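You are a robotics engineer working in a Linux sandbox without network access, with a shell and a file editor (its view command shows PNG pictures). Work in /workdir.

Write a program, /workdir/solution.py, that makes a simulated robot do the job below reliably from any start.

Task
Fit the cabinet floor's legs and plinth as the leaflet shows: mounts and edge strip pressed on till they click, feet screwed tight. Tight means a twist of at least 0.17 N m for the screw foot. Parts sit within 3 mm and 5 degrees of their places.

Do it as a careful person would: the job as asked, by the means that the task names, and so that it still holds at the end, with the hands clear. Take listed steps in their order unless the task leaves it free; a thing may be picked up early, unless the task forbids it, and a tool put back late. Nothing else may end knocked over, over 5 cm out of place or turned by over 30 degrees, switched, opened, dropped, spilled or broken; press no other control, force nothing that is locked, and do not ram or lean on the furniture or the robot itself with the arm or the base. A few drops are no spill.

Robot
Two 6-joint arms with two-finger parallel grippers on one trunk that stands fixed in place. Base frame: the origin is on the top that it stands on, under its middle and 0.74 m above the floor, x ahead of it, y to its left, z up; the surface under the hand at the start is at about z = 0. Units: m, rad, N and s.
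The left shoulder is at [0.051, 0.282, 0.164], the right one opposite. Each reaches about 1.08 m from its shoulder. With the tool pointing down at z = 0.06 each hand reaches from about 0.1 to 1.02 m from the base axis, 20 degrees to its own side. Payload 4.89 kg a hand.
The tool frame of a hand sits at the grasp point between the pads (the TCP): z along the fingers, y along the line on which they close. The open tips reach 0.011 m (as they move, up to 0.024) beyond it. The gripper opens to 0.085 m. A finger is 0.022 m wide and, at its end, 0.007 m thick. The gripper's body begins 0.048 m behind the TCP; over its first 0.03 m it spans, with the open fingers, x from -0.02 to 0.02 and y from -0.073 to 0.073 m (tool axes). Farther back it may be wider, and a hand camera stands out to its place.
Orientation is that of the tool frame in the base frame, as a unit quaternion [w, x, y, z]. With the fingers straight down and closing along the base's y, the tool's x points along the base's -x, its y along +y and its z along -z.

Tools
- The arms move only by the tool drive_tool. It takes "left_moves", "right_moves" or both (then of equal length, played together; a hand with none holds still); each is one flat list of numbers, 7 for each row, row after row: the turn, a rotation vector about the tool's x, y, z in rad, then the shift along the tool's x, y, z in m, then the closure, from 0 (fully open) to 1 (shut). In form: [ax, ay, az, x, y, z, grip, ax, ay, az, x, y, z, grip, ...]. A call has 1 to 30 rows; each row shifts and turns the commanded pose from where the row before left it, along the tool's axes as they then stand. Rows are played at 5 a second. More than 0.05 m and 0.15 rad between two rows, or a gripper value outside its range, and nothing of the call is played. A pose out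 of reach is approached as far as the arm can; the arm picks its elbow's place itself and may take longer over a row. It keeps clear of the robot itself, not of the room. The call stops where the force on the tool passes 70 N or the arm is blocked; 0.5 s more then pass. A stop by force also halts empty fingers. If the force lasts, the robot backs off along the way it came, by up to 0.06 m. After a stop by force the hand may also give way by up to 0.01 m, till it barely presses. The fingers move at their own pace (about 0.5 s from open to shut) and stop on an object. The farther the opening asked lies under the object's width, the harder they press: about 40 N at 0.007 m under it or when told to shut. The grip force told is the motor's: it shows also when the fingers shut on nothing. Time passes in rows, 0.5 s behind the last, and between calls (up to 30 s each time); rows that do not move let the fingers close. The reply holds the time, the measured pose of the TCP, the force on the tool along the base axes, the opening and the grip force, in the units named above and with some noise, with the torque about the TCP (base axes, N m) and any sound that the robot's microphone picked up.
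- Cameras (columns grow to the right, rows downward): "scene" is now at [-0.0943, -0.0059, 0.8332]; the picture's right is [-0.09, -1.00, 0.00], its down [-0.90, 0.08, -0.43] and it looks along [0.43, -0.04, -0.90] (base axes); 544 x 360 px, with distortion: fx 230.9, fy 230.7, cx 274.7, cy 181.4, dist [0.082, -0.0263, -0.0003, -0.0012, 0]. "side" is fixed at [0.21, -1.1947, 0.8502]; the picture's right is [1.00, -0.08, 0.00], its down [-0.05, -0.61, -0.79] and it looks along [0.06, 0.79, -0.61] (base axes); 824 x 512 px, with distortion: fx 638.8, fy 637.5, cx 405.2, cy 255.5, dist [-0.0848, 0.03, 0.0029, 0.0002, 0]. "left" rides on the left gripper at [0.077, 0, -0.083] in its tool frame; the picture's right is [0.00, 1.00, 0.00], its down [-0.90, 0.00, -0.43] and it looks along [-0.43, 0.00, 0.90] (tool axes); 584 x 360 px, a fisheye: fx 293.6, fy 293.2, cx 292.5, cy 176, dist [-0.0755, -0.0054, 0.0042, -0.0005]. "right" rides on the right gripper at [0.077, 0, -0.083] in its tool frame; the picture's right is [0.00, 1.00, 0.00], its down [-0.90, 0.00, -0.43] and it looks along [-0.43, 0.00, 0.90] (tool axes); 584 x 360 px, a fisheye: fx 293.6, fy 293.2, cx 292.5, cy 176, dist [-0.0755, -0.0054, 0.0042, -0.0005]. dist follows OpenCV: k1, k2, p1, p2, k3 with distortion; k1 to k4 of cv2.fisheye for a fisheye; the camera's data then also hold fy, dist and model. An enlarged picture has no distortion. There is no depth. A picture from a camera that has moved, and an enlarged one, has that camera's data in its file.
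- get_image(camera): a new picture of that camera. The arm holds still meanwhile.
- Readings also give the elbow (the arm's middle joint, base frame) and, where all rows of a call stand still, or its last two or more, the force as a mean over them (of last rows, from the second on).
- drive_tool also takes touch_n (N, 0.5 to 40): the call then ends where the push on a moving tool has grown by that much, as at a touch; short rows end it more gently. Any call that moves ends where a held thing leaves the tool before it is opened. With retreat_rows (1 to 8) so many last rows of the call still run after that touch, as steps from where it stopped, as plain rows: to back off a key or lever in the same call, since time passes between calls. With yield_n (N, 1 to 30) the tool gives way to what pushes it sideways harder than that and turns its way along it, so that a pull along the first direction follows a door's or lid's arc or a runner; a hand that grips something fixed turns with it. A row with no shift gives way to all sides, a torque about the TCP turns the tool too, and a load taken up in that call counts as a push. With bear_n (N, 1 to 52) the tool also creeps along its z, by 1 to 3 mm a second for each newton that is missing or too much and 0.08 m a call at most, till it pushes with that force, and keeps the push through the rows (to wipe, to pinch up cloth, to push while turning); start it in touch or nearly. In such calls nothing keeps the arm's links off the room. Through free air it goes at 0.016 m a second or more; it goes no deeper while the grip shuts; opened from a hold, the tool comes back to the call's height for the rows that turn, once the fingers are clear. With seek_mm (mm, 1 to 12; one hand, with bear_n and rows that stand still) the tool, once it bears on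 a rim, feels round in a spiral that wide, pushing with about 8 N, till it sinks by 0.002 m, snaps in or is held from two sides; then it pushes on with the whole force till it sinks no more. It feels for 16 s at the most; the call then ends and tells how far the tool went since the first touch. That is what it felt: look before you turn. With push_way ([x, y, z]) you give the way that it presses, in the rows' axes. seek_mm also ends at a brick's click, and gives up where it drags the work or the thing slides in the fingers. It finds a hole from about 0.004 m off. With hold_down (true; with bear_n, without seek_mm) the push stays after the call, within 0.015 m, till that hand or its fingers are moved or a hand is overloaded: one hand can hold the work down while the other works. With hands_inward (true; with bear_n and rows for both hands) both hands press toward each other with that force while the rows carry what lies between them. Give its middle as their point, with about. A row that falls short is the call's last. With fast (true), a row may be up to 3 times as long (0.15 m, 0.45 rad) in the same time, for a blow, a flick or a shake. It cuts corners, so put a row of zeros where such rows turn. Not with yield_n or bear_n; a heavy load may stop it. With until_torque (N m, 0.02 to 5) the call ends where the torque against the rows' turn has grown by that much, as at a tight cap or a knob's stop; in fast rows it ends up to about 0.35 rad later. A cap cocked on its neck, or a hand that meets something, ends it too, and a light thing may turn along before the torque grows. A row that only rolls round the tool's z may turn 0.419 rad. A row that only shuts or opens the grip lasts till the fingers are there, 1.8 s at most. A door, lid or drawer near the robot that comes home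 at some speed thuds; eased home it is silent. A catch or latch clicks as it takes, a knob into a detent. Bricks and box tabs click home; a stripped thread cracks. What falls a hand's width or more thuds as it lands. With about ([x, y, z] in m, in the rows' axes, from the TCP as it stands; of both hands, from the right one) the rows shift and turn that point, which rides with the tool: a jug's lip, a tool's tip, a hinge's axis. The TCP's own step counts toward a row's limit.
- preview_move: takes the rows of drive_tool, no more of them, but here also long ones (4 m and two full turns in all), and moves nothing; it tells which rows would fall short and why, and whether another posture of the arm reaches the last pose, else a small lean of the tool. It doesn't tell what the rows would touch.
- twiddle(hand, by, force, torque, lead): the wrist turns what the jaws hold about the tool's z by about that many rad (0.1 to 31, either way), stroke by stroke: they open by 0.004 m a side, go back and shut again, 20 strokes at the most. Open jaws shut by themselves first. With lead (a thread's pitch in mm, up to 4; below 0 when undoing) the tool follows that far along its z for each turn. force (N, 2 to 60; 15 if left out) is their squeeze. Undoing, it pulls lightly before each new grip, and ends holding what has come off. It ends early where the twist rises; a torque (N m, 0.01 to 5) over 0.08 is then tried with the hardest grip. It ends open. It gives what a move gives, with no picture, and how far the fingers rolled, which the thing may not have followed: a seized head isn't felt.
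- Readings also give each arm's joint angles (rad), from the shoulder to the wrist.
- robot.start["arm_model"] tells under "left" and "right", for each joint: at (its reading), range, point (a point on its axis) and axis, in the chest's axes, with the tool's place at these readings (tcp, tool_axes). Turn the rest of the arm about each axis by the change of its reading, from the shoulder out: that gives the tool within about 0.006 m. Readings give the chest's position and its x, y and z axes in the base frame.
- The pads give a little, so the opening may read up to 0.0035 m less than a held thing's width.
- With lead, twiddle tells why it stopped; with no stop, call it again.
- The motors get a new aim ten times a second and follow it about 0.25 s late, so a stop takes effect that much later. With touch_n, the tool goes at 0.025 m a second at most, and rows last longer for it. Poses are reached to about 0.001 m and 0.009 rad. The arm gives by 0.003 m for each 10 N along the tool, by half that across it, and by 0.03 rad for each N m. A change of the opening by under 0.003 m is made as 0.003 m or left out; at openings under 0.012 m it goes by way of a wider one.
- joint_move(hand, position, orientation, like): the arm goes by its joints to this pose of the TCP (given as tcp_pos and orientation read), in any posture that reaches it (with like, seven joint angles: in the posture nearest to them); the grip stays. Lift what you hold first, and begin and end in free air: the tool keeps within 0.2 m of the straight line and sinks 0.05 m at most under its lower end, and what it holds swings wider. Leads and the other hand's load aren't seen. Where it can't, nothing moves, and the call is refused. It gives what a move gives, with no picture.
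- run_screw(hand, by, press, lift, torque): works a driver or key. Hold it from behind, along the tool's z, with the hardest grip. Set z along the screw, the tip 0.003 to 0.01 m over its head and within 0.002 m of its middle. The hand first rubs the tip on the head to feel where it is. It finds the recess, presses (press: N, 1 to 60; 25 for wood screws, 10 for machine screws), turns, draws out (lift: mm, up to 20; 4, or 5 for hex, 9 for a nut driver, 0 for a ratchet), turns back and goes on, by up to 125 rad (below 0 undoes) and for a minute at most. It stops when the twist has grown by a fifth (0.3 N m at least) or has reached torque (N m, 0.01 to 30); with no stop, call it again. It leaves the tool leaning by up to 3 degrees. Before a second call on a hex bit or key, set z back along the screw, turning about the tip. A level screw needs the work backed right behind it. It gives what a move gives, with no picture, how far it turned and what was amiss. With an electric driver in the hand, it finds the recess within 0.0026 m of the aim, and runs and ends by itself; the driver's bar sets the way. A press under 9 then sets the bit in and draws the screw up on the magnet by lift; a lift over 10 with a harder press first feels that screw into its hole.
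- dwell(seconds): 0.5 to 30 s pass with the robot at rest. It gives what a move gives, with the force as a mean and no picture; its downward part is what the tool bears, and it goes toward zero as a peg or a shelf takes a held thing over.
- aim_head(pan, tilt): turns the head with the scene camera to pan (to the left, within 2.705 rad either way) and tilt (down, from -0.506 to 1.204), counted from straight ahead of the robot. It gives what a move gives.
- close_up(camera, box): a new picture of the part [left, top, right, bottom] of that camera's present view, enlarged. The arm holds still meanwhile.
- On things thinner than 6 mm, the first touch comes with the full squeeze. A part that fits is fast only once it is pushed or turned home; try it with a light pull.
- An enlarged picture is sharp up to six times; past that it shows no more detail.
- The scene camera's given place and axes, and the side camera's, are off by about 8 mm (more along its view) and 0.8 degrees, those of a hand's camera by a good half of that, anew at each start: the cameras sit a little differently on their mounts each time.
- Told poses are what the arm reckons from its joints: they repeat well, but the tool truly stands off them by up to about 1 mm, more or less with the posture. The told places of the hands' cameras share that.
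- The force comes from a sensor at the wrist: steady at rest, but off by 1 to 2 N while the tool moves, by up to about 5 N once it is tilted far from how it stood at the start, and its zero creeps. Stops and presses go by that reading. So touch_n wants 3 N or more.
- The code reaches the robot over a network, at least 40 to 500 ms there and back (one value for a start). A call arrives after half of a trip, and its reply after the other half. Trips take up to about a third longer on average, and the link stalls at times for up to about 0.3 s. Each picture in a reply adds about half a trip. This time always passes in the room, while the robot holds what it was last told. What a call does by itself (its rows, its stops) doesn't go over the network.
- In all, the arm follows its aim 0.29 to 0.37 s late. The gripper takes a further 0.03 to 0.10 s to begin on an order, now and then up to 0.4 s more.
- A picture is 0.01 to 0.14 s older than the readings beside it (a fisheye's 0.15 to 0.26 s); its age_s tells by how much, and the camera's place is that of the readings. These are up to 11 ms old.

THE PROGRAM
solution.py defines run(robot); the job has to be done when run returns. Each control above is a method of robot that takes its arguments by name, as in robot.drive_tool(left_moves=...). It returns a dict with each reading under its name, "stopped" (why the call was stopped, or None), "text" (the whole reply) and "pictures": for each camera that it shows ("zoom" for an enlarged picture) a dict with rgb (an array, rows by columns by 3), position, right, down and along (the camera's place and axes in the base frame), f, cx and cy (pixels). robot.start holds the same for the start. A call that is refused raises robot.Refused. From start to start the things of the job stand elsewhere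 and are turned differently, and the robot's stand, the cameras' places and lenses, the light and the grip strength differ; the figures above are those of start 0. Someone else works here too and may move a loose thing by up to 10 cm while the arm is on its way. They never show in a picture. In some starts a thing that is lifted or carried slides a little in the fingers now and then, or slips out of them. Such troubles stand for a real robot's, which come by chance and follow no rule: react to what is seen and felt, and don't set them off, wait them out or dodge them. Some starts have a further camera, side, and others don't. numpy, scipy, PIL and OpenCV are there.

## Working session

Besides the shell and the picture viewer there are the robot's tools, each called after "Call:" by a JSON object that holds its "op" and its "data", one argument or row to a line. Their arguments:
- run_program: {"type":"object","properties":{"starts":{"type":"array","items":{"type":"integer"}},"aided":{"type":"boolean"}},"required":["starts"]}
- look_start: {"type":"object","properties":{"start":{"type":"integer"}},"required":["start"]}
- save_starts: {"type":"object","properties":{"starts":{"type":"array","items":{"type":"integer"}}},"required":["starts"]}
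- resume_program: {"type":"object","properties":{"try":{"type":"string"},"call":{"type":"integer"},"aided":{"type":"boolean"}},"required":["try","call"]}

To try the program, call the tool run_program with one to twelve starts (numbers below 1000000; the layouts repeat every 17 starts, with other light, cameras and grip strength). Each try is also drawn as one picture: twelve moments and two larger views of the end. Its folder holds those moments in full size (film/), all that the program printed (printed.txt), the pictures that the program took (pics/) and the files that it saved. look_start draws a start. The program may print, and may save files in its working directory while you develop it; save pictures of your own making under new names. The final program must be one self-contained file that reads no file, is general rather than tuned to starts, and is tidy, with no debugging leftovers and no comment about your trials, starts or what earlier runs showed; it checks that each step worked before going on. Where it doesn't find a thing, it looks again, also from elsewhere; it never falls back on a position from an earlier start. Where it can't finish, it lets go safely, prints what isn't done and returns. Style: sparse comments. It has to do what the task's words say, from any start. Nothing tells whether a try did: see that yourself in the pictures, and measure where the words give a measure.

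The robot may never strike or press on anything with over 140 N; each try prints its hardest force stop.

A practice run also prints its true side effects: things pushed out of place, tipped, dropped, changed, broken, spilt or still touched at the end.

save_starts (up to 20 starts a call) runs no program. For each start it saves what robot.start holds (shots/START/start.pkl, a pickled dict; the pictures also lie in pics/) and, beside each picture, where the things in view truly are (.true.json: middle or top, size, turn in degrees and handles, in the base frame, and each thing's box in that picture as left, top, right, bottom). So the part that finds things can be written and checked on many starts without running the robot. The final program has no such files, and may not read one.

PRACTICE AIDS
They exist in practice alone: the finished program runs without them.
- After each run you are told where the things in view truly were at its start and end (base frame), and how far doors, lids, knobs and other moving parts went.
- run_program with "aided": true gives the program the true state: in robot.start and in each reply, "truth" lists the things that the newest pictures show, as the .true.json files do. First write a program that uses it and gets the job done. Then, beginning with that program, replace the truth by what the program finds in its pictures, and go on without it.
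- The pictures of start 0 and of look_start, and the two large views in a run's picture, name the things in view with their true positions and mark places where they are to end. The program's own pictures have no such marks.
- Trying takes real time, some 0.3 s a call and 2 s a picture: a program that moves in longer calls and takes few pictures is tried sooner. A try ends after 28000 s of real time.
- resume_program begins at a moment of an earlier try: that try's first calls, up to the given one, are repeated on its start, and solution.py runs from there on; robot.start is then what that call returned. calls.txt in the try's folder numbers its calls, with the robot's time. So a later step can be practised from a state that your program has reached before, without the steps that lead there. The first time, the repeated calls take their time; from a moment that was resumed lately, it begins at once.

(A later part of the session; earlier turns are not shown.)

```bash
cd /workdir && cat src/e_view.py src/d_kit.py && cat tools/past.py tools/replay.py && cat exp/dbg.py
```

```text
# ---------------------------------------------------------------- pictures

def above(value, level, soft):
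    return np.clip(0.5 + (value - level) / (2 * soft), 0, 1)


# Each rule takes brightness, redness and yellowness as log ratios, with the bare bench at zero.
COLOURS = {
    "bench": lambda l, a, b: above(-np.abs(a), -0.08, 0.02) * above(-np.abs(b), -0.1, 0.02),
    "dark": lambda l, a, b: above(-1.22 * np.exp(l) - a - b, -0.58, 0.08) * above(a - b, -0.12, 0.05),
    "grey": lambda l, a, b: above(-b - 0.05 * l, 0.1, 0.035) * above(a - b, -0.08, 0.04) * above(l, -1.2, 0.2),
    "pale": lambda l, a, b: np.maximum(COLOURS["grey"](l, a, b), 0.45 * above(-np.abs(a + 0.06), -0.08, 0.02)
                                       * above(-np.abs(b + 0.07), -0.08, 0.02) * above(l, -0.6, 0.1)),
    "white": lambda l, a, b: above(l, -0.12, 0.12) * above(-a - b, 0.15, 0.06),
    "red": lambda l, a, b: above(a, 0.22, 0.07) * above(a - b, 0.14, 0.04),
    "brown": lambda l, a, b: above(a - b, 0.07, 0.03) * above(a, -0.02, 0.03) * above(-a, -0.28 + 0.08 * l, 0.06),
    "wood": lambda l, a, b: above(l, -0.15, 0.15) * above(b, -0.2, 0.05),
    "blue": lambda l, a, b: above(-b, 0.42, 0.08),
    "light": lambda l, a, b: above(l, -1, 2),
    "warmth": lambda l, a, b: above(a + b + 0.2 * l, -0.3, 0.5),
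}


class Eye:
    """How a hand's camera really sits, relative to where it is said to be, and the tone in which it shows the bench."""

    def __init__(self):
        self.T, self.tone, self.casts = np.eye(4), np.array([5.24, 0.13, 0.23]), []

    def adapt(self, shades):
        """Tells which pixels are bare bench, the warmest large area in the first pictures, and takes their tone."""
        lit = shades[(shades[..., 0] > 4.4) & (shades[..., 0] + shades[..., 1] < 5.54)]
        if len(self.casts) < 7 and len(lit):
            warmth = lit[:, 1] + lit[:, 2]
            self.casts.append(np.median(lit[np.abs(warmth - np.quantile(warmth, 0.75, method="lower")) < 0.05], 0))
        cast = np.median(self.casts or [self.tone], 0)
        bench = (np.abs(shades - (5.1, cast[1], cast[2] + 0.03)) < (0.7, 0.09, 0.14)).all(2)
        if bench.mean() > 0.04:
            self.tone = np.median(shades[bench], 0)
        return bench


class View:
    """A picture with its camera's place and a map of each colour; the map "open" leaves out the robot's own body."""

    def __init__(self, picture, told, eye, robot):
        self.told, self.eye, self.robot = told, eye, robot
        self.focal = np.array([picture["f"], picture.get("fy", picture["f"])])
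        self.centre = np.array([picture["cx"], picture["cy"]])
        self.bend = picture["dist"] if picture.get("model") == "fisheye" else None
        rgb = cv2.GaussianBlur(np.asarray(picture["rgb"], np.float32), (0, 0), 0.7)
        r, g, b = cv2.split(np.log(rgb + 4))
        shades = np.dstack([g, r - g, g - b])
        bench = eye.adapt(shades[2::4, 2::4])
        light, red, yellow = cv2.split(shades - np.float32(eye.tone))
        glare = (rgb[..., 0] > 246) & (yellow > -0.1) & (red < 0)
        red[glare], bench = 0, bench | glare[2::4, 2::4]
        spread = lambda m: cv2.GaussianBlur(np.float32(m), (0, 0), self.focal[0] / 28)
        light -= cv2.resize(spread(light[2::4, 2::4] * bench) / (spread(bench) + 0.02), g.shape[::-1])
        self.rgb = np.uint16(256 * rgb)
        self.maps = {name: np.uint8(255 * rule(light, red, yellow) + 0.5) for name, rule in COLOURS.items()}
        self.maps["unclipped"] = np.uint8(255 * (rgb[..., 1] < 250))
        self.mask()

    @property
    def T(self):
        return self.told @ self.eye.T

    def project(self, pts):
        T = self.T
        c = (pts - T[:3, 3]) @ T[:3, :3]
        if self.bend is None:
            return c[..., :2] / np.maximum(c[..., 2:], 1e-3) * self.focal + self.centre
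        r = np.hypot(c[..., 0], c[..., 1]) + 1e-12
        t = np.minimum(np.arctan2(r, c[..., 2]), 1.6)
        return c[..., :2] * (t * np.polyval([*self.bend[::-1], 1], t * t) / r)[..., None] * self.focal + self.centre

    def mask(self):
        mask = self.maps["open"] = np.zeros(self.rgb.shape[:2], np.uint8)
        cv2.circle(mask, np.int32(self.centre), 2000 if self.bend is None else int(0.95 * self.focal[0]), 255, -1)
        mask[:2] = mask[-2:] = mask[:, :2] = mask[:, -2:] = 0
        for s in self.robot:
            beads = apply(s.T, np.outer(np.linspace(-1, 1, 1 + math.ceil(4 * s.half[2] / s.grow)), s.half))
            way = beads - self.T[:3, 3]
            far = np.linalg.norm(way, axis=1)
            for uv, d, ahead in zip(self.project(beads), far, way @ self.T[:3, 2]):
                if ahead > 0.2 * d and d > 1.2 * s.grow:
                    cv2.circle(mask, np.int32(uv.round()), int(self.focal[0] * math.asin(s.grow / d) + 4), 0, -1)

    def shows(self, name, uv):
        return sample(self.maps[name], uv) / np.float32(255)


def sample(image, uv):
    uv = np.asarray(uv, np.float32)
    out = cv2.remap(image, uv.reshape(len(uv), -1, 2), None, cv2.INTER_LINEAR)
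    return out.reshape(uv.shape[:-1] + image.shape[2:])


RAY = 0.003 + 0.3 * np.linspace(0, 1, 36) ** 2.2


def hidden(pts, camera, solids, steps=RAY):
    """Whether a solid lies on the line of sight to each point."""
    if not len(pts) or not solids:
        return np.zeros(len(pts), bool)
    way = camera - pts
    steps = np.minimum(steps, np.linalg.norm(way, axis=1, keepdims=True))
    return (gaps(solids, pts[:, None] + unit(way)[:, None] * steps[..., None], most=1e-4) < 0).any(1)


# ---------------------------------------------------------------- the kit and its surroundings

class Kind:
    """A shape with its colour, the turn after which it looks the same, and how many there are."""

    def __init__(self, name, colour, solids, period, count=1, sides=None):
        self.name, self.colour, self.solids, self.period, self.count = name, colour, solids, period, count
        self.sides = sides or colour
        self.corners = [s.corners() for s in solids]
        pts = np.vstack(self.corners)
        self.middle = (pts.min(0) + pts.max(0)) / 2
        self.radius = np.linalg.norm(pts - self.middle, axis=1).max()
        self.edges = np.vstack([s.edges(0.0015 if self.radius < 0.1 else 0.003) for s in solids])
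        self.rests = [self.resting(np.eye(3))]
        self.stable = list(self.rests)

    def resting(self, R, level=0.0):
        """The pose, centred over the origin, in which the thing touches a level surface."""
        T = pose(R, -R @ self.middle)
        return moved(T, Z * (level - apply(T, np.vstack(self.corners))[:, 2].min()))

    def balls(self, T):
        """Small balls over the thing's surface, for checking the way while it is carried."""
        pts = self.edges[:, 0]
        pts = pts[np.unique(np.floor(pts / 0.012 + 0.5), axis=0, return_index=True)[1]]
        return np.column_stack([apply(T, pts), np.tile((0.0015, 0.001), (len(pts), 1))])


class Thing:
    def __init__(self, kind, T, score=0.0):
        self.kind, self.T, self.views, self.score, self.backing = kind, T, [], score, 0.0
        self.doubted = False

    def centre(self):
        return apply(self.T, self.kind.middle)

    def bottom(self):
        return apply(self.T, np.vstack(self.kind.corners))[:, 2].min()

    def solids(self, grow=0.0):
        return [s.at(self.T, grow) for s in self.kind.solids]


def tipped(degrees, roll=0.0):
    return rot(X * math.radians(degrees)) @ rot(Z * math.radians(roll))


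SEATS = [(x, y) for y in (-0.052, 0.052) for x in (-0.105, 0.105)]
HOLES = [(x + side, y, 0.0056) for x, y in SEATS for side in (-0.016, 0.016)]
SOCKETS = [(x, y, r) for x, r in ((-0.0595, 0.0062), (-0.0275, 0.0062), (0.043, 0.0128)) for y in (-0.045, 0.045)]

PANEL = Kind("panel", "white", [box(0.15, 0.1, (-0.018, 0))], 2 * math.pi)
MOUNT = Kind("mount", "dark", [box(0.029, 0.021, (0, 0.0045), 0.008), cylinder(0.017, (0.0045, 0.05), bevel=(0, 0.001))]
             + [cylinder(0.005, (-0.011, 0), x, bevel=(0.0017, 0)) for x in (-0.016, 0.016)], math.pi, 4)
CLIP = Kind("clip", "red", [cylinder(0.022, (0, 0.022)), box(0.012, (-0.0486, -0.018), (0, 0.0035)),
                            box(0.012, (-0.0317, -0.028), (0, 0.03)), box(0.012, (-0.049, -0.0448), (0, 0.03))],
            2 * math.pi, 2)
FOOT = Kind("foot", "grey", [cylinder(0.0115, (0, 0.016), bevel=(0.002, 0)), cylinder(0.017, (0.016, 0.044)),
                             cylinder(0.0258, (0.044, 0.056))], 0, 4)
BOARD = Kind("board", "brown", [box(0.148, 0.006, (0, 0.078))], math.pi)
STRIP = Kind("strip", "grey", [box(0.1515, 0.00925, (0, 0.015))], math.pi, sides="pale")
BLOCK = Kind("block", "wood", [box(0.079, 0.079, (0, 0.024))], 2 * math.pi, 2)
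CARTON = Kind("carton", "grey", [box(0.055, 0.04, (0, 0.06))], math.pi)
LEAFLET = Kind("leaflet", "grey", [box(0.21, 0.002, (0, 0.297)).at(pose(tipped(-27), (0, -0.095, 0.001))),
                                   box(0.21, 0.0965, (0, 0.004))], 2 * math.pi)
RIM = Kind("rim", "brown", [box(0.15, (y, y), (-0.018, 0)) for y in (-0.1, 0.1)]
           + [box((x, x), 0.1, (-0.018, 0)) for x in (-0.15, 0.15)], math.pi)
LONG, PARTS = (BOARD, STRIP), (MOUNT, CLIP, FOOT, BOARD, STRIP)
STAND = [box(0.108, 0.021, (-0.008, 0.02))]
PROP = [box(0.21, (0.02, 0.1), (0, 0.22)), box(0.21, (-0.035, 0.1), (0, 0.11))]

# The ways in which each thing may lie, the usual ones first.
PANEL.rests = [PANEL.resting(np.eye(3), 0.003)]
BOARD.rests = [BOARD.resting(np.eye(3), 0.008)] + [BOARD.resting(tipped(roll)) for roll in (0, 90, 30, -30, 60, -60)]
STRIP.rests += [STRIP.resting(tipped(roll)) for roll in (90, 180)]
FOOT.rests += [FOOT.resting(tipped(72)), FOOT.resting(tipped(180))]
MOUNT.rests = [MOUNT.resting(tipped(95)), MOUNT.resting(tipped(0), 0.013), MOUNT.resting(tipped(32)),
               MOUNT.resting(tipped(105, 90)), MOUNT.resting(tipped(180)), MOUNT.resting(tipped(90), 0.011)]
CLIP.rests += [CLIP.resting(tipped(*turns)) for turns in ((189, 0), (90, 78.5), (90, -78.5), (93, 0))]
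CLIP.stable = [CLIP.rests[0], CLIP.rests[4]]
MOUNT.stable = [MOUNT.rests[0], MOUNT.rests[2]]
FOOT.stable = FOOT.rests + [FOOT.resting(tipped(72, roll)) for roll in range(30, 180, 30)]


def top_edges(kind, holes):
    """The rim of a slab's top and of the holes in it."""
    top, way = kind.corners[0][:, 2].max(), ring(1, 0, 16)
    return np.vstack([kind.edges[kind.edges[:, 0, 2] > top - 1e-6]] + [
        np.stack([r * way + (x, y, top), 0 * way - Z, 0 * way + Z, -way, np.cross(Z, way)], 1) for x, y, r in holes])


# These rims also show against the slab's own side: the panel's brown front and all sides of a block.
PANEL.edges, BLOCK.edges = top_edges(PANEL, HOLES), top_edges(BLOCK, SOCKETS)
PANEL.edges[PANEL.edges[:, 0, 1] < -0.0999, 1] = -Z
BLOCK.edges[:, 1:3] = Z, -Z
"""job_at(run, call): the program's model at the last checkpoint before a call; view_at(job, call): that call's picture."""
import sys,glob,os; sys.path[:0]=['/workdir/tools']
from dev import *
import build as _b; NS=_b.load(); globals().update(NS)
from runs import replies, pic_of
import dev; dev.__dict__.update(NS); KINDS.update({k:NS[v.name.upper()] for k,v in KINDS.items()})
class Fake:
    Refused=Exception
    def __init__(s,R): s.start=R[0][2]
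def job_at(run,call):
    R=replies(run); s=Job(Fake(R)); s.R,s.run=R,run
    cks=[int(f.split('_')[-1][:-4]) for f in glob.glob(f'/workdir/runs/{run}/ck_*.pkl')]
    ck=pickle.load(open(f'/workdir/runs/{run}/ck_{max([c for c in cks if c<=call] or [min(cks)])}.pkl','rb'))
    s.things=[Thing(NS[k],T,sc) for k,T,sc in ck['things']]; s.panel=s.of(PANEL)[0]
    s.top,s.fixtures=Solid(*ck['top']),[Solid(*f) for f in ck['fixtures']]
    for k,(i,k.place,k.done,k.turned) in ((k,v) for k,v in zip(s.slots,ck['slots'])): k.part=None if i is None else s.things[i]
    for h,v in zip(s.hands,ck['hands']): h.eye.T,h.eye.tone,h.opening,_=v; h.eye.casts=[h.eye.tone]*7
    goto(s,call); return s
def goto(s,call):
    for n,kw,o in s.R[max(1,call-30):call+1]:
        if n!='get_image': s.state.update(o)
def view_at(s,call):
    goto(s,call); n,kw,o=s.R[call]; assert n=='get_image',call
    h=s.hands[kw['camera']=='right']; p=dict(o['pictures'][h.side]); p['rgb']=cv2.imread(pic_of(s.run,call))[:,:,::-1]
    return View(p,h.T@CAMERA,h.eye,POST+h.shape(True)+h.other.shape(False))
def truth_at(s,call,kind):
    for c in range(call,0,-1):
        t=[t for t in true_things(s.R[c][2].get('truth') or []) if t.kind is kind]
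        if t: return t
def images(s,a,b): return [c for c in range(a,b+1) if s.R[c][0]=='get_image']
def save(ims,cols=3,size=(584,360),names=None):
    if os.path.exists('/workdir/v/a.png'): os.remove('/workdir/v/a.png')
    mont(ims,'/workdir/v/a.png',cols,size,names)
"""Offline: ns, job = at(run, call) replays a run's own solution.py up to a call; from_ck loads a checkpoint into the present source."""
import sys,os,re,glob,pickle; sys.path[:0]=['/workdir/tools']
import numpy as np, cv2
from runs import replies, tr
import build
np.set_printoptions(precision=4,suppress=True,linewidth=170)
class End(BaseException): pass
class Replay:
    class Refused(Exception): pass
    def __init__(s,run,upto=10**9):
        s.R=replies(run); s.k=0; s.upto=upto; s.run=run
        s.pics=iter(sorted((f for f in glob.glob(f'/workdir/runs/{run}/pics/*.png') if not f.split('/')[-1].startswith('000')),key=lambda f:int(re.findall(r'(\d+)_[a-z]+.png',f)[0])))
        s.start=s.R[0][2]
        for c,p in s.start['pictures'].items(): p['rgb']=cv2.imread(f'/workdir/runs/{run}/pics/000_{c}.png')[...,::-1].copy()
    def __getattr__(s,name):
        def call(**kw):
            s.k+=1
            if s.k>s.upto or s.k>=len(s.R): raise End()
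            n,k0,r=s.R[s.k]; assert n==name,(s.k,n,name); r=dict(r); r['pictures']={c:dict(p,rgb=cv2.imread(next(s.pics))[...,::-1].copy()) for c,p in r['pictures'].items()}
            return r
        return call
def at(run,call,hook=None):
    os.makedirs('/tmp/replay',exist_ok=True); here=os.getcwd(); os.chdir('/tmp/replay')
    ns={}; exec(compile(open(f'/workdir/runs/{run}/solution.py').read(),'sol','exec'),ns); jobs=[]; init=ns['Job'].__init__
    ns['Job'].__init__=lambda s,r:(jobs.append(s),init(s,r))[1]; ns['print']=lambda *a,**k:None
    if hook: hook(ns)
    try: ns['run'](Replay(run,call))
    except End: pass
    os.chdir(here); return ns,jobs[0]
def from_ck(run,call=None):
    from mock import Mock
    import mock
    cks=sorted(int(re.findall(r'ck_(\d+)',f)[0]) for f in glob.glob(f'/workdir/runs/{run}/ck_*.pkl')); call=call or cks[-1]
    ck=pickle.load(open(f'/workdir/runs/{run}/ck_{call}.pkl','rb')); os.makedirs('/tmp/replay',exist_ok=True); here=os.getcwd(); os.chdir('/tmp/replay')
    ns=build.load(extra=['/workdir/exp/dbg.py']); os.chdir(here); R=Mock(int(run.split('start')[1])%17); R.start=ck['start']; R.r.update(ck['state']); job=ns['Job'](R); ns['restore'](job,ck)
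    R.T={h.side:h.T for h in job.hands}; return ns,job
def listing(job):
    for t in job.things: print(t.kind.name[:3],np.int32(np.round(t.centre()*1000)),'y%d t%d s%d'%(np.degrees(np.arctan2(t.T[1,0],t.T[0,0])),np.degrees(np.arccos(np.clip(t.T[2,2],-1,1))),100*t.score),end='; ')
    print()


# ================================================================ development only
import time, traceback, pickle
LOG = open('log.txt', 'w')
flat_pose = lambda x, y, z, yaw: pose(rot(Z * yaw), (x, y, z))
def log(*a): print('%5.0f' % Spy.now, '#%d' % Spy.calls, *a, file=LOG, flush=True)
mm = lambda v: '(' + ','.join('%.1f' % (1000 * x) for x in np.atleast_1d(v)) + ')'
dg = lambda a: '%.1f' % math.degrees(a)
NAMES = {'panel': 'cabinet', 'mount': 'leg mount', 'clip': 'plinth clip', 'foot': 'screw foot', 'board': 'plinth board', 'strip': 'plinth edge'}
REC = open('replies.pkl', 'wb')
def bare(r): return {**r, 'pictures': {k: {a: b for a, b in p.items() if a != 'rgb'} for k, p in (r.get('pictures') or {}).items()}}
class Spy:
    now, calls, truth, last = 0.0, 0, [], ''
    def __init__(s, r): s.r, s.start, s.Refused = r, r.start, r.Refused
    def __getattr__(s, name):
        def call(**kw):
            out = getattr(s.r, name)(**kw); Spy.calls += 1; Spy.now = out.get('time', Spy.now)
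            if name == 'get_image': Spy.truth = (Spy.truth if Spy.last == name else []) + (out.get('truth') or [])
            Spy.last = name; pickle.dump((name, kw, bare(out)), REC); REC.flush()
            if name == 'get_image' and out.get('heard'): log('     HEARD', out['heard'])
            if name == 'drive_tool':
                side = 'left' if 'left_moves' in kw else 'right'; opt = {k: v for k, v in kw.items() if 'moves' not in k and k != 'push_way'}
                if out.get('heard') or opt or out['stopped']:
                    log('    ', side[0], opt, len(kw[side + '_moves']) // 7, 'p', mm(out[side + '_tcp_pos']), 'F', out[side + '_force'], 'T', out[side + '_torque'], 'gap', out[side + '_finger_gap'], 'q5', out[side + '_joint angles'][6], 'HEARD ' + str(out['heard']) if out.get('heard') else '', (out['stopped'] or '')[:110])
            return out
        return call
def err(t):
    c = [u for u in Spy.truth if u['name'].startswith(NAMES.get(t.kind.name, '?'))]
    if not c: return 'at ' + mm(t.centre())
    u = min(c, key=lambda u: np.linalg.norm(u['centre'] - t.centre()))
    T = flat_pose(0, 0, 0, math.radians(u['yaw'])) @ pose(tipped(u.get('tilt', 0)))
    yaw = wrap(yaw_of(t.T) - math.radians(u['yaw']), math.pi) if t.kind.period else 0
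    return 'err %s yaw %s tilt %s/%s' % (mm(t.centre() - u['centre']), dg(yaw), dg(angle_between(t.T[:3, 2], Z)), u.get('tilt', 0))
def spy(cls, name, show):
    old = getattr(cls, name)
    def new(s, *a, **k):
        t = time.process_time()
        try: out = old(s, *a, **k)
        except Setback as e: log(name, 'SETBACK', e); raise
        except Exception: log(name, 'SETBACK XBUG', traceback.format_exc()); raise
        text = show(s, out, *a, **k)
        if text: log(name, text, '[%.1fs]' % (time.process_time() - t) if time.process_time() - t > 2 else '')
        return out
    setattr(cls, name, new)
ln = lambda T: round(math.degrees(angle_between(T[:3, 2], -Z)))
spy(Job, 'survey', lambda s, o: ' '.join('%s%d%s' % (t.kind.name[:2], 100 * t.score, mm(t.centre()).replace('.0', '')) for t in s.things))
spy(Job, 'next_move', lambda s, m, *a: 'NONE' if not m else '%s %s %s cost %.1f w%d lean %d,%d %s to %s' % (m.hand.side, m.thing.kind.name, mm(m.thing.centre()), m.cost, 1000 * m.width, ln(m.thing.T @ m.grasp), ln(m.target @ m.grasp), 'FINAL' if m.final else 'detour', mm(m.target[:3, 3])))
spy(Job, 'inspect', lambda s, o, t, v: err(t))
spy(Job, 'take', lambda s, o, m: '%s gap %.1f' % (o, 1000 * m.hand.gap))
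spy(Job, 'check_hold', lambda s, o, h, v: '%.2f %s hold %s' % (o, err(h.load), mm(inv(h.hold)[:3, 3])))
spy(Job, 'follow_panel', lambda s, o, v: '%s %s at %s %s' % (o, err(s.panel), mm(s.panel.T[:3, 3]), dg(yaw_of(s.panel.T))))
spy(Job, 'track_plinth', lambda s, o, v: '%.2f %s off %s lean %s' % (o, err(s.slots[-2].part), mm(s.slots[-2].place[:3, 3] - PLINTH), dg(-math.asin(s.slots[-2].place[1, 2]))))
spy(Job, 'relatch', lambda s, o, slot: '%s loose %d' % (mm(slot.part.centre()), s.unsnapped()))
spy(Job, 'low_side', lambda s, o, a: '' if o is None and not a else '%s %s' % (o, np.round(s.up, 3)))
spy(Job, 'level_panel', lambda s, o: '')
spy(Job, 'press_strip', lambda s, o: 'loose %d' % s.unsnapped())
spy(Job, 'lower', lambda s, o, *a: mm(o))
spy(Job, 'search', lambda s, o, k, *a, **kw: '' if o and not a else '%s %s' % (k.name, o))
spy(Job, 'look', lambda s, o, p, *a, **k: '%s %s' % (mm(p), bool(o)))
spy(Job, 'watch', lambda s, o, h: 'none' if len(o) < 2 else 'from %s in tool' % mm(inv(h.T)[:3, :3] @ ((o[1].T @ CAMERA)[:3, 3] - h.load.centre())))
spy(Job, 'stroke', lambda s, o, h, slot, a: '%s turned %.1f' % (o, slot.turned))
for _n in 'click_in', 'slide_on', 'drop_in', 'cap': spy(Job, _n, lambda s, o, h, slot: '%s h %s' % (o, mm(s.height(h, slot))))
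def checkpoint(s):
    sol = lambda o: (o.T, o.half, o.corner, o.grow)
    pickle.dump(dict(things=[(t.kind.name.upper(), t.T, t.score) for t in s.things], top=sol(s.top), fixtures=[sol(f) for f in s.fixtures],
        slots=[(s.things.index(k.part) if k.part else None, k.place, k.done, k.turned) for k in s.slots], start=FIRST,
        hands=[(h.eye.T, h.eye.tone, h.opening, None) for h in s.hands], state=bare(s.state), calls=Spy.calls), open('ck_%d.pkl' % Spy.calls, 'wb'))
def restore(s, ck):
    s.things = [Thing(globals()[k], T, sc) for k, T, sc in ck['things']]; s.homes = {t.kind: t.T for t in s.things}; s.panel = s.of(PANEL)[0]
    s.top, s.fixtures = Solid(*ck['top']), [Solid(*f) for f in ck['fixtures']]; s.state.update(ck['state']); Spy.calls = ck['calls']
    for k, (i, k.place, k.done, k.turned) in ((k, v) for k, v in zip(s.slots, ck['slots'])): k.part = None if i is None else s.things[i]
    if 'home' in ck: s.state.update(snaps=ck['home'], pops=0)
    for h, v in zip(s.hands, ck['hands']): h.eye.T, h.eye.tone, h.opening, _ = v; h.eye.casts = [h.eye.tone] * 7
spy(Job, 'fill', lambda s, o, slot: '======== %s %s loose %d' % (slot.kind.name, o, s.unsnapped()))
def truth_line(): 
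    seen = {}
    for t in Spy.truth:
        if any(k in t['name'] for k in ('clip', 'board', 'panel', 'mount', 'strip')): seen[(t['name'].split()[1][:2], *[round(1000 * v) for v in t['centre']])] = t['tilt']
    return ' '.join('%s(%d,%d,%d t%d)' % (*k, v) for k, v in seen.items())
spy(Job, 'check', lambda s, o, slot: checkpoint(s) or '')
spy(Job, 'true_up', lambda s, o: '%s %s' % (s.upright, truth_line()))
spy(Job, 'straighten', lambda s, o, h: 'F %s h %s' % (np.round(s.panel.T[:3, :3].T @ (h.reading('force') - h.tare[0]), 1), mm((inv(s.panel.T) @ h.T @ h.hold)[:3, 3] - PLINTH)))
spy(Job, 'review', lambda s, o, t, v: '%s %s %s z %s' % (t.kind.name, o, err(t), np.round(t.T[:3, 2], 1)))
spy(Job, 'track', lambda s, o, v: '')
spy(Job, 'screw', lambda s, o, v: '')
spy(Job, 'finish', lambda s, o: 'loose %d' % s.unsnapped())
spy(Job, 'recover', lambda s, o: '')
spy(Job, 'seat', lambda s, o, *a: '')
_run = run
def run(robot):
    global FIRST
    robot = Spy(robot); FIRST = robot.start
    if robot.start.get('time', 0) > 1:
        ck = pickle.load(open(open('/workdir/exp/resume.txt').read().strip(), 'rb')); FIRST = robot.start = ck['start']
        Job.survey = lambda s: restore(s, ck); _c = Job.check; c0 = ck['calls']
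        Job.check = lambda s, slot: Spy.calls > c0 and _c(s, slot)
    pickle.dump(bare(robot.start), REC)
    try: _run(robot)
    except Exception: log(traceback.format_exc()); print(traceback.format_exc()[-600:])
    log('cpu', time.process_time())
```

```bash
cd /workdir && cat src/i_survey.py src/h_robot.py
```

```text
# ---------------------------------------------------------------- getting to know the bench

LOOSE = np.array([0.02, 0.02, 0.06, 0.006, 0.006, 0.0015])
SURE = 0.72


class Bench(Rig):
    def of(self, kind):
        return [t for t in self.things if t.kind is kind]

    def overview(self, hand, x, y, height=0.48):
        along = unit(-Z + 0.8 * (0.38 - x) * X * (x < 0.38))
        q = hand.solve(pose(frame(along, np.cross(along, -Y)), (x, hand.sign * y, height)) @ inv(CAMERA))[0]
        if hand.clearance(q, self.solids(hand), hand.balls())[0] > 0.02:
            try:
                self.travel(hand, q)
                self.note(hand.picture())
            except NoWay:
                pass

    def missing(self, kind):
        return kind.count - len(self.of(kind))

    def gather(self, kind, least=SURE, fallen=False):
        """Adds the things of a kind that the recent views show; returns the doubtful ones."""
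        count = self.missing(kind)
        found = find(kind, self.views, self.top, self.things, count, fallen) if count else []
        for thing in found:
            thing.doubted = fallen and kind in LONG
        self.things += [t for t in found[:count] if t.score > least]
        return [t for t in found if t.score <= least]

    def blind_spot(self, near, tried):
        """The place on the bench that the recent views show worst, by preference near a given one."""
        grid = level_grid((0.36, 0, 0.02), 0.04, (10, 20)).reshape(-1, 3)
        solids = self.blockers() + self.fixtures + POST + [s for hand in self.hands for s in hand.base()]
        grid = grid[(self.top.distance(grid) < -0.02) & (gaps(solids, grid) > -0.003)]
        seen = np.zeros(len(grid))
        for view in self.views:
            far = np.linalg.norm(grid - view.T[:3, 3], axis=1)
            clear = view.shows("open", view.project(grid)) * ~hidden(grid + 0.01 * Z, view.T[:3, 3], solids)
            seen += clear * above((view.T[2, 3] - 0.02) / far, 0.6, 0.1) * np.minimum(0.4 / far, 1) ** 2
        want = np.maximum(1.2 - seen, 0.02) * np.exp(-np.linalg.norm(grid - near, axis=1) / 0.25)
        close = np.exp(-np.linalg.norm(grid[:, None] - np.vstack([grid, *tried]), axis=2) ** 2 / 0.08 ** 2)
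        return grid[(close[:, :len(grid)] @ want / (1 + 5 * close[:, len(grid):].sum(1))).argmax()]

    def search(self, kind, near=(0.3, 0, 0), looks=12):
        """Looks about until all things of a kind are known."""
        tried = []
        for _ in range(looks):
            doubtful = self.gather(kind, SURE, True)
            if not self.missing(kind):
                return True
            places = [t.centre() for t in doubtful if t.score > 0.45
                      and sum(np.linalg.norm(t.centre() - p) < 0.04 for p in tried) < 2]
            tried.append(places[0] if places else self.blind_spot(near, tried))
            close = [v for v in self.views if np.linalg.norm(v.T[:3, 3] - tried[-1]) < 0.35]
            self.look(tried[-1], (0.2 if places else 0.3) + kind.radius, unlike=close)
        self.gather(kind, SURE - 0.1, True)
        return not self.missing(kind)

    def stake_out(self, low_things_known):
        """Keeps the arms off the stands and off whatever is not known yet; a shoulder that swings outward could
        meet the standing board."""
        self.fixtures = [s.at(t.T) for kind, solids in ((BOARD, STAND), (LEAFLET, PROP))
                         for t in self.of(kind) for s in solids]
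        if not low_things_known:
            self.fixtures += [box(2, 2, (0, 0.07))] + [box((0.42, 1), 0.6, (0, 0.28))] * self.missing(LEAFLET)
        for hand in self.hands:
            hand.low[0] = hand.widest if self.of(BOARD) else min(hand.q[0] - 0.05, -0.3)

    def find_big_things(self):
        for least, *places in ((0.8, (0.43, 0.33), (0.25, 0.1)), (0.8, (0.55, 0.12), (0.36, 0.22, 0.6)),
                               (0.62, (0.3, -0.05), (0.55, 0.4))):
            for hand in sorted(self.hands, key=lambda h: -h.sign * h.T[1, 3]):
                for place in places:
                    self.overview(hand, *place)
            self.top = find_bench(self.views)
            for kind, score in (PANEL, 0.62), (BOARD, min(0.62, least - 0.07)), (LEAFLET, least):
                self.gather(kind, score)
            if len(self.things) == 3:
                break
        if not self.of(PANEL):
            raise Setback("the panel was not found")
        self.panel = self.of(PANEL)[0]
        self.face_front()

    def survey(self):
        self.things, self.views = [], []
        self.stake_out(False)
        for hand in self.hands:
            hand.move(moved(hand.T, Z * max(0.38 - hand.T[2, 3], 0.02)), 0.045, 0)
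        self.find_big_things()
        self.stake_out(False)
        for hand in sorted(self.hands, key=lambda h: h.sign * h.T[1, 3]):
            self.circle_panel(hand)
            self.overview(hand, 0.6, 0.45, 0.45)
            self.overview(hand, 0.28, 0.64, 0.45)
        self.calibrate()
        for kind in BOARD, LEAFLET:
            self.gather(kind, 0.55)
        self.things += find_blocks(self.views, self.top, self.things)
        for kind, least in (MOUNT, SURE), (STRIP, SURE), (CLIP, SURE), (FOOT, SURE), (CARTON, 0.5):
            self.gather(kind, least)
        for kind in BOARD, STRIP, MOUNT, CLIP, FOOT:
            self.stake_out(True)
            self.search(kind, looks=4)
        self.homes = {t.kind: t.T for t in self.things}

    def face_front(self):
        """Turns the panel's frame so that the printed arrow points along its -y."""
        arrow = level_grid((0, -0.032, 0), 0.004, (3, 4)).reshape(-1, 3)
        blue = [sum((v.shows("blue", uv) * v.shows("open", uv)).sum()
                    for v in self.views for uv in [v.project(apply(self.panel.T, arrow * side))]) for side in (1, -1)]
        if blue[1] > blue[0]:
            self.panel.T = self.panel.T @ spin(math.pi)

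    def circle_panel(self, hand):
        """Pictures of the panel with the wrist rolled and leaning, which show how the camera sits."""
        centre = self.panel.T[:3, 3]
        places = [centre + (x, y * hand.sign, z) for z in (0.19, 0.24, 0.3)
                  for x, y in ((0, 0), (0.05, 0), (0.05, -0.06))]
        postures = np.repeat(hand.solve([pose(frame(-Z, Y), p) for p in places])[:, None], 15, 1)
        postures[..., 5] = np.linspace(-2.1, 2.1, 15)
        free = hand.clearance(postures.reshape(-1, 6), self.solids(hand), hand.balls()).reshape(-1, 15).min(1) > 0.015
        if free.any():
            postures = postures[free][0][::1 if hand.q[5] < 0 else -1]
            self.travel(hand, postures[0], postures[3::3])
            self.note(hand.picture())
            for _ in range(2):
                hand.roll((postures[0] - postures[7])[5] * hand.sign, rest=2)
                self.note(hand.picture())
        leaning = LOOK_TURNS[LOOK_TURNS[:, 2, 2] > -0.8]
        for _ in range(1 if free.any() else 3):
            self.look(centre + 0.06 * Z, 0.22, [hand], self.views[-2:], turns=leaning)

    def calibrate(self):
        eyes = [hand.eye for hand in self.hands]
        for reach in 0.014, 0.004:
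            fit([self.panel], self.views, self.blockers([self.panel]), LOOSE, reach, eyes=eyes)
            for view in self.views:
                view.mask()
        self.top = find_bench(self.views)
        for board in self.of(BOARD):
            fit([board], facing_views(board, self.views), self.blockers([board]), LOOSE)


# ---------------------------------------------------------------- moving the hands

class Setback(Exception):
    """A step went wrong; the job can go on after a fresh look."""


class NoWay(Setback):
    pass


GIVE = np.array([0.00015, 0.00015, 0.0003])
POST = [capsule((0, 0, 0), (-0.1, 0, 0.85), 0.048), capsule((0, 0, 0), (0, 0, 0.06), 0.058)]
ROOM = POST + [box(3, 3, (-1, 0)), box((-1, -0.38), 3, (0, 2))]


class Hand(Arm):
    def __init__(self, side, robot, state):
        super().__init__(side, state)
        self.side, self.robot, self.state = side, robot, state
        self.eye, self.opening = Eye(), FULL_GAP
        self.load = self.hold = self.origin = self.other = self.aim = self.exit = None
        self.tare, self.failures = np.zeros((2, 3)), []

    def reading(self, name):
        return np.array(self.state[f"{self.side}_{name}"], float)

    @property
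    def T(self):
        return pose(Rotation.from_quat(np.roll(self.reading("orientation"), -1)).as_matrix(), self.reading("tcp_pos"))

    @property
    def q(self):
        return np.delete(self.reading("joint angles"), 2)

    @property
    def gap(self):
        return float(self.reading("finger_gap"))

    def balls(self):
        if self.load:
            return np.vstack([hand_balls(self.gap), self.load.kind.balls(self.hold)])
        return hand_balls(self.opening)

    def effort(self, q):
        return np.abs((q - self.q) * (1, 1, 0.8, 0.6, 0.6, 0.5)).sum(-1)

    def occupied(self, q):
        """The solids of the arm and of what it holds."""
        return self.body(q) + ([s.at(self.tool(q) @ self.hold) for s in self.load.kind.solids] if self.load else [])

    def base(self):
        return [capsule(self.shoulder * (1, 1, 0.1), self.shoulder + 0.012 * Z, 0.076)]

    def listen(self, reply):
        """Counts the sounds of push fits: a part snaps or clicks as it takes and pops as it comes loose."""
        words = re.findall(r"[a-z]+", str(reply.get("heard") or ""))
        self.state["snaps"] += words.count("snap") + words.count("click")
        self.state["pops"] += words.count("pop")
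        return reply

    def rows(self, steps, **options):
        """Plays turns and shifts in the tool's axes; returns why they were cut short, if they were."""
        grip = float(np.clip(1 - self.opening / FULL_GAP, 0, 1))
        for first in range(0, len(steps), 30):
            moves = [float(v) for step in steps[first:first + 30] for v in (*step, grip)]
            reply = self.listen(self.robot.drive_tool(**{self.side + "_moves": moves}, **options))
            self.state.update(reply)
            if self.load:
                self.load.T = self.T @ self.hold
            if reply["stopped"]:
                return reply["stopped"]
        return None

    def play(self, poses, rest=0, **options):
        steps = [inv(a) @ b for a, b in zip([self.T] + poses, poses)]
        return self.rows([(*rotvec(s[:3, :3]), *s[:3, 3]) for s in steps] + [np.zeros(6)] * rest, **options)

    def follow(self, poses, rest=2):
        stopped = self.play(poses, rest)
        if stopped:
            raise Setback(f"the {self.side} arm was held up ({stopped})")

    def sweep(self, poses):
        """Follows a way through free air, and goes back a little if the arm runs into something after all."""
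        way = [self.T] + poses
        try:
            self.follow(poses)
        except Setback:
            if not (self.load and self.dropped()):
                reached = np.argmin([sum(apart(self.T, T)) for T in way])
                self.play(line(self.T, way[max(reached - 2, 0)]))
            raise

    def move(self, T, step=0.03, rest=2):
        self.follow(line(self.T, T, step, 0.12), rest)

    def feel(self, T, force=5, step=0.004):
        """Goes straight toward a pose and tells whether something was touched on the way."""
        return bool(self.play(line(self.T, T, step, 0.05), touch_n=force))

    def roll(self, angle, step=0.41, rest=0, **options):
        n = math.ceil(abs(angle) / step)
        return self.rows([(0, 0, angle / max(n, 1), 0, 0, 0)] * n + [np.zeros(6)] * rest, **options)

    def grip(self, opening, rows=1):
        self.opening = min(opening, FULL_GAP)
        self.rows([np.zeros(6)] * rows)

    def leave(self):
        """Backs out of a tight place."""
        way_out, self.exit = self.exit, None
        self.follow(line(self.T, way_out, 0.02, 0.12))

    def dropped(self):
        return self.gap < self.opening + 0.002

    def push(self):
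        """The force on the tool, in its own axes."""
        return self.T[:3, :3].T @ (self.reading("force") - self.tare[0])

    def press(self, force, way, rows=5, **options):
        return self.rows([np.zeros(6)] * rows, bear_n=force, push_way=(self.T[:3, :3].T @ way).tolist(), **options)

    def zero(self):
        self.tare = np.array([self.reading("force"), self.reading("torque")])

    def twist(self):
        """The torque against a roll of the tool."""
        return (self.tare[1] - self.reading("torque")) @ self.T[:3, 2]

    def relax(self):
        """Takes back the arm's spring, so that the hand stays where it is but no longer pushes."""
        for _ in range(3):
            if np.linalg.norm(self.push()) < 3:
                break
            self.rows([(0, 0, 0, *self.push() * GIVE / 2)] * 2 + [np.zeros(6)] * 2)

    def shape(self, own):
        """Capsules that cover the arm in a picture, its own camera's or the other's."""
        T, links = self.links(self.q)
        balls = [b for b in hand_balls(self.gap) if b[0] < 0.04 or not own] if own or self.load else ROUGH_HAND
        return ([capsule(a[0], b[0], 0.85 * r) for a, b, r in links[:6 if own else None]]
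                + [capsule(self.shoulder * (1, 1, 0.05), self.shoulder, 0.07)]
                + [Solid(self.T @ shift(*b[:3]), (0, 0, 0), grow=b[3]) for b in balls])

    def picture(self):
        picture = self.listen(self.robot.get_image(camera=self.side))["pictures"][self.side]
        return View(picture, self.T @ CAMERA, self.eye, POST + self.shape(True) + self.other.shape(False))


def look_turns():
    around = np.arange(8) * math.pi / 4
    ways = [-Z] + [math.sin(lean) * heading(a) - math.cos(lean) * Z for lean in (0.42, 0.8) for a in around]
    return np.array([frame(way, np.cross(way, X + 0.1 * Y)) @ rot(Z * a) for way in ways for a in around])


LOOK_TURNS = look_turns()


class Rig:
    """Both arms among the things on the bench."""

    def __init__(self, robot):
        self.state = dict(robot.start, snaps=0, pops=0)
        self.hands = [Hand(side, robot, self.state) for side in ("left", "right")]
        self.hands[0].other, self.hands[1].other = self.hands[::-1]
        self.things, self.fixtures, self.views, self.homes = [], [], [], {}

    def solids(self, hand, but=()):
        things = [t for t in self.things if t not in but and t is not hand.load]
        return ROOM + self.fixtures + hand.other.base() + [s for t in things for s in t.solids()]

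    def blockers(self, but=()):
        return [s for t in self.things if t not in but for s in t.solids()]

    def drive(self, hand, q):
        if np.abs(q - hand.q).max() < 0.01:
            return True
        path = hand.route(hand.q, q, self.solids(hand) + hand.other.occupied(hand.other.q), hand.balls())
        if path:
            hand.sweep(hand.trace(path))
        return bool(path)

    def park(self, hand, taken=()):
        """Folds an arm up, clear of the solids that are given."""
        parks = np.array([(turn, lift, bend, lift + bend, math.pi / 2, np.clip(hand.q[5], -1.6, 1.6))
                          for lift, bend in ((-0.7, 1.75), (-0.3, 1.5)) for turn in np.arange(-1.8, 1.7, 0.3)])
        solids = self.solids(hand)
        room = hand.clearance(parks, solids + list(taken) + hand.other.occupied(hand.other.q), hand.balls())
        parks = parks[(room > 0.025) & (parks[:, 0] >= hand.low[0])]
        effort = np.abs(parks[:, 0] - hand.q[0]) + 0.7 * np.abs(parks[:, 0] + 0.5) + parks[:, 1]
        sweeps = hand.q + (parks[:, None] - hand.q) * np.linspace(0.2, 1, 9)[:, None]
        sweeps[..., 1:] = parks[:, None, 1:]
        blocked = hand.clearance(sweeps.reshape(-1, 6), solids, hand.balls()).reshape(-1, 9).min(1) < 0
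        return any(self.drive(hand, parks[k]) for k in np.argsort(effort + 10 * blocked)[:4])

    def make_room(self, hand, postures, may_stay=True):
        """Gets the other arm clear of these postures."""
        other, taken = hand.other, [s for q in postures for s in hand.occupied(q)]
        if other.load:
            return hand.clearance(postures, other.occupied(other.q), hand.balls()).min() > 0.02
        return may_stay and other.clearance(other.q, taken, other.balls())[0] > 0.025 or self.park(other, taken)

    def travel(self, hand, q, later=()):
        needed = [q, *later]
        for second_try in False, True:
            if second_try and not self.park(hand):
                break
            between = [hand.q + (q - hand.q) * t for t in (0.3, 0.5, 0.7)]
            if self.make_room(hand, needed + between) or self.make_room(hand, needed):
                if self.drive(hand, q) or self.make_room(hand, needed, False) and self.drive(hand, q):
                    return
        raise NoWay(f"the {hand.side} arm found no free way")

    def vantages(self, hand, point, distance, solids, turns=LOOK_TURNS, lowest=0.55):
        """Free postures whose camera faces a point, with the camera's direction from the point."""
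        T = np.tile(np.eye(4), (len(turns), 1, 1))
        back = -turns @ CAMERA[:3, 2]
        T[:, :3, :3], T[:, :3, 3] = turns, point + distance * back - turns @ CAMERA[:3, 3]
        q = hand.solve(T)
        free = (hand.clearance(q, solids, hand.balls()) > 0.018) & (back[:, 2] > lowest)
        return q[free], back[free]

    def look(self, point, distance, hands=None, unlike=(), but=(), turns=LOOK_TURNS):
        """A picture of a point from the handiest free place, if possible not from where other views were taken."""
        options = []
        for hand in hands or self.hands:
            solids = self.solids(hand) + (hand.other.occupied(hand.other.q) if hand.other.load else [])
            for far in distance, distance + 0.08:
                for q, back in zip(*self.vantages(hand, point, far, solids, turns)):
                    near = min([angle_between(back, v.T[:3, 3] - point) for v in unlike], default=1)
                    cost = hand.effort(q) + 8 * (far - distance) + 8 * max(0.6 - near, 0) + 3 * (1 - back[2])
                    options.append((cost, hand, q))
        tries = 0
        for _, hand, q in sorted(options, key=lambda o: o[0]):
            around = point + ring(0.02, 0.015, 4)
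            camera = (hand.tool(q) @ CAMERA)[:3, 3]
            screens = self.solids(hand, but) + hand.body(q, False)[:6]
            screens += hand.other.body(hand.other.q) if hand.other.load else []
            if hidden(around, camera, screens).sum() > 1:
                continue
            try:
                self.travel(hand, q)
                return self.note(hand.picture())
            except NoWay:
                tries += 1
                if tries > 2:
                    break
        return None

    def go(self, hand, T, later=()):
        postures = hand.solve([T, *later])
        if np.isnan(postures).any():
            raise NoWay(f"a pose is out of the {hand.side} arm's reach")
        self.travel(hand, postures[0], postures[1:])

    def note(self, view):
        self.views.append(view)
        return view
```

```bash
cd /workdir && awk '{n=substr($2,2)+0} n>=478 && n<=640' runs/050_start87/log.txt | grep -v "^ *[0-9]* #[0-9]*      [lr] " | cut -c1-190 | head -70
```

```text
 1100 #480 follow_panel True err (0.8,0.5,-0.2) yaw -0.6 tilt 0.5/0 at (276.7,167.5,20.8) -84.6 
 1100 #480 fill ======== board True loose 0 [2.1s]
 1102 #482 look (186.6,158.8,67.4) True 
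 1109 #485 look (186.6,158.8,67.4) True 
 1109 #485 follow_panel True err (0.7,0.4,-0.0) yaw -0.6 tilt 0.4/0 at (276.6,167.3,21.0) -84.6 
 1109 #485 track_plinth 0.95 err (0.4,0.7,0.1) yaw 0.5 tilt 6.5/7 off (-0.2,1.0,-0.3) lean 6.1 
 1109 #485 next_move right strip (351.8,-70.1,8.1) cost 1.6 w18 lean 0,6 FINAL to (180.4,158.4,94.0) 
 1113 #487 inspect err (73.1,-1.6,-0.8) yaw -0.0 tilt 0.2/0 
 1123 #491 take True gap 18.4 
 1126 #493 follow_panel True err (0.7,0.5,-0.3) yaw -0.7 tilt 0.5/0 at (276.6,167.5,20.7) -84.7 
 1133 #495 watch from (11.2,-285.6,-136.3) in tool 
 1133 #497 follow_panel True err (1.3,0.1,-0.0) yaw -0.7 tilt 0.5/0 at (277.2,167.2,21.0) -84.7 
 1133 #497 check_hold 0.71 err (7.6,-71.2,0.7) yaw -0.2 tilt 6.6/7 hold (2.5,-0.1,28.2) 
 1136 #500 follow_panel True err (1.4,-0.2,0.2) yaw -0.8 tilt 0.5/0 at (277.3,166.9,21.2) -84.8 
 1136 #500 check_hold 0.75 err (6.9,-67.5,-0.3) yaw 0.2 tilt 6.7/6 hold (6.2,-0.2,29.4) 
 1139 #503 follow_panel True err (1.1,0.3,0.1) yaw -0.8 tilt 0.4/0 at (277.1,167.3,21.1) -84.8 
 1139 #503 check_hold 0.77 err (6.0,-64.5,0.5) yaw 0.2 tilt 6.1/6 hold (8.8,-0.3,29.2) 
 1142 #506 follow_panel True err (1.1,0.1,0.2) yaw -0.7 tilt 0.4/0 at (277.0,167.1,21.2) -84.7 
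 1142 #506 check_hold 0.73 err (6.4,-60.7,0.1) yaw -0.2 tilt 6.7/7 hold (13.0,-0.2,29.7) 
 1147 #508 lower (9.5) 
 1170 #512 cap False h (5.6) 
 1178 #517 look (183.8,159.0,67.5) True 
 1183 #519 look (183.8,159.0,67.5) True 
 1183 #519 follow_panel True err (0.1,-0.1,0.5) yaw -0.7 tilt 0.3/0 at (276.1,166.9,21.5) -84.7 
 1183 #519 track_plinth 0.95 err (-0.4,0.4,0.2) yaw -0.6 tilt 8.3/8 off (5.0,1.5,-0.8) lean 8.1 
 1185 #521 follow_panel True err (0.2,0.3,0.5) yaw -0.5 tilt 0.4/0 at (276.1,167.4,21.5) -84.5 
 1192 #523 watch from (9.2,-280.0,-146.7) in tool 
 1192 #525 follow_panel True err (0.8,0.2,0.3) yaw -0.6 tilt 0.3/0 at (276.8,167.2,21.3) -84.6 
 1192 #525 check_hold 0.71 err (5.7,-60.8,2.7) yaw -0.2 tilt 9.1/9 hold (13.9,-0.2,28.1) 
 1196 #528 follow_panel True err (0.5,0.1,0.2) yaw -0.7 tilt 0.2/0 at (276.5,167.1,21.2) -84.7 
 1196 #528 check_hold 0.77 err (6.7,-61.4,0.6) yaw -0.6 tilt 7.9/8 hold (12.6,-0.3,28.3) 
 1200 #530 lower (10.3) 
 1222 #533 cap False h (6.8) 
 1231 #539 look (183.0,153.5,67.0) True 
 1236 #541 look (183.0,153.5,67.0) True 
 1236 #541 follow_panel True err (-0.2,0.2,0.6) yaw -0.7 tilt 0.2/0 at (275.8,167.2,21.6) -84.7 
 1236 #541 track_plinth 0.70 err (-4.5,21.2,1.3) yaw 0.3 tilt 9.3/7 off (-0.7,0.9,0.2) lean 9.1 
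 1238 #543 follow_panel True err (0.3,0.3,0.1) yaw -0.5 tilt 0.4/0 at (276.3,167.3,21.1) -84.5 
 1245 #545 watch from (15.2,-278.3,-148.7) in tool 
 1245 #547 follow_panel True err (0.8,0.1,-0.1) yaw -0.7 tilt 0.4/0 at (276.8,167.1,20.9) -84.7 
 1245 #547 check_hold 0.54 err (5.3,-62.0,5.1) yaw 0.2 tilt 9.7/11 hold (13.1,-0.4,26.9) 
 1249 #550 follow_panel True err (0.9,-0.0,-0.0) yaw -0.8 tilt 0.4/0 at (276.8,167.0,21.0) -84.8 
 1249 #550 check_hold 0.73 err (6.1,-59.5,1.9) yaw 0.3 tilt 10.0/10 hold (16.2,-0.3,27.8) 
 1252 #553 follow_panel True err (1.0,0.0,0.2) yaw -0.7 tilt 0.4/0 at (276.9,167.1,21.2) -84.7 
 1252 #553 check_hold 0.69 err (5.6,-59.2,-0.0) yaw -0.1 tilt 9.2/9 hold (16.7,-0.3,27.9) 
 1257 #555 lower (9.7) 
 1278 #558 cap False h (5.0) 
 1286 #563 look (181.5,159.2,67.6) True 
 1290 #565 look (181.5,159.2,67.6) True 
 1290 #565 follow_panel True err (-0.4,-0.3,0.7) yaw -0.8 tilt 0.3/0 at (275.6,166.7,21.7) -84.8 
 1290 #565 track_plinth 0.67 err (-6.1,37.0,1.4) yaw -0.8 tilt 9.0/7 off (1.3,1.1,0.2) lean 8.8 
 1290 #565 seat SETBACK a strip did not go in
 1296 #567 check_hold 0.94 err (58.5,0.3,4.2) yaw -0.0 tilt 2.6/4 hold (17.6,-0.3,26.9) 
 1309 #574 look (420.4,-359.6,7.5) True 
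 1314 #576 look (420.4,-359.6,7.5) True 
 1314 #576 review strip True err (0.3,0.2,0.6) yaw -0.0 tilt 14.0/0 z [0.  0.2 1. ] [3.5s]
 1314 #576 inspect err (0.3,0.2,0.6) yaw -0.0 tilt 14.0/0 [3.5s]
 1314 #576 next_move NONE 
 1320 #578 look (362.3,-359.8,8.6) True 
 1324 #580 look (362.3,-359.8,8.6) True 
 1330 #582 look (362.3,-359.8,8.6) True 
 1330 #582 review strip True err (-0.4,-0.0,0.8) yaw -0.0 tilt 14.0/0 z [ 0.  -0.2  1. ] [3.5s]
 1330 #582 next_move NONE 
 1338 #584 look (361.6,-360.0,8.8) True 
 1342 #586 look (361.6,-360.0,8.8) True 
 1347 #588 look (361.6,-360.0,8.8) True 
 1347 #588 review strip True err (0.3,-0.0,1.6) yaw 0.1 tilt 28.2/0 z [ 0.  -0.5  0.9] [3.6s]
 1347 #588 next_move NONE 
 1355 #590 look (362.3,-360.0,9.6) True 
 1359 #592 look (362.3,-360.0,9.6) True 
```

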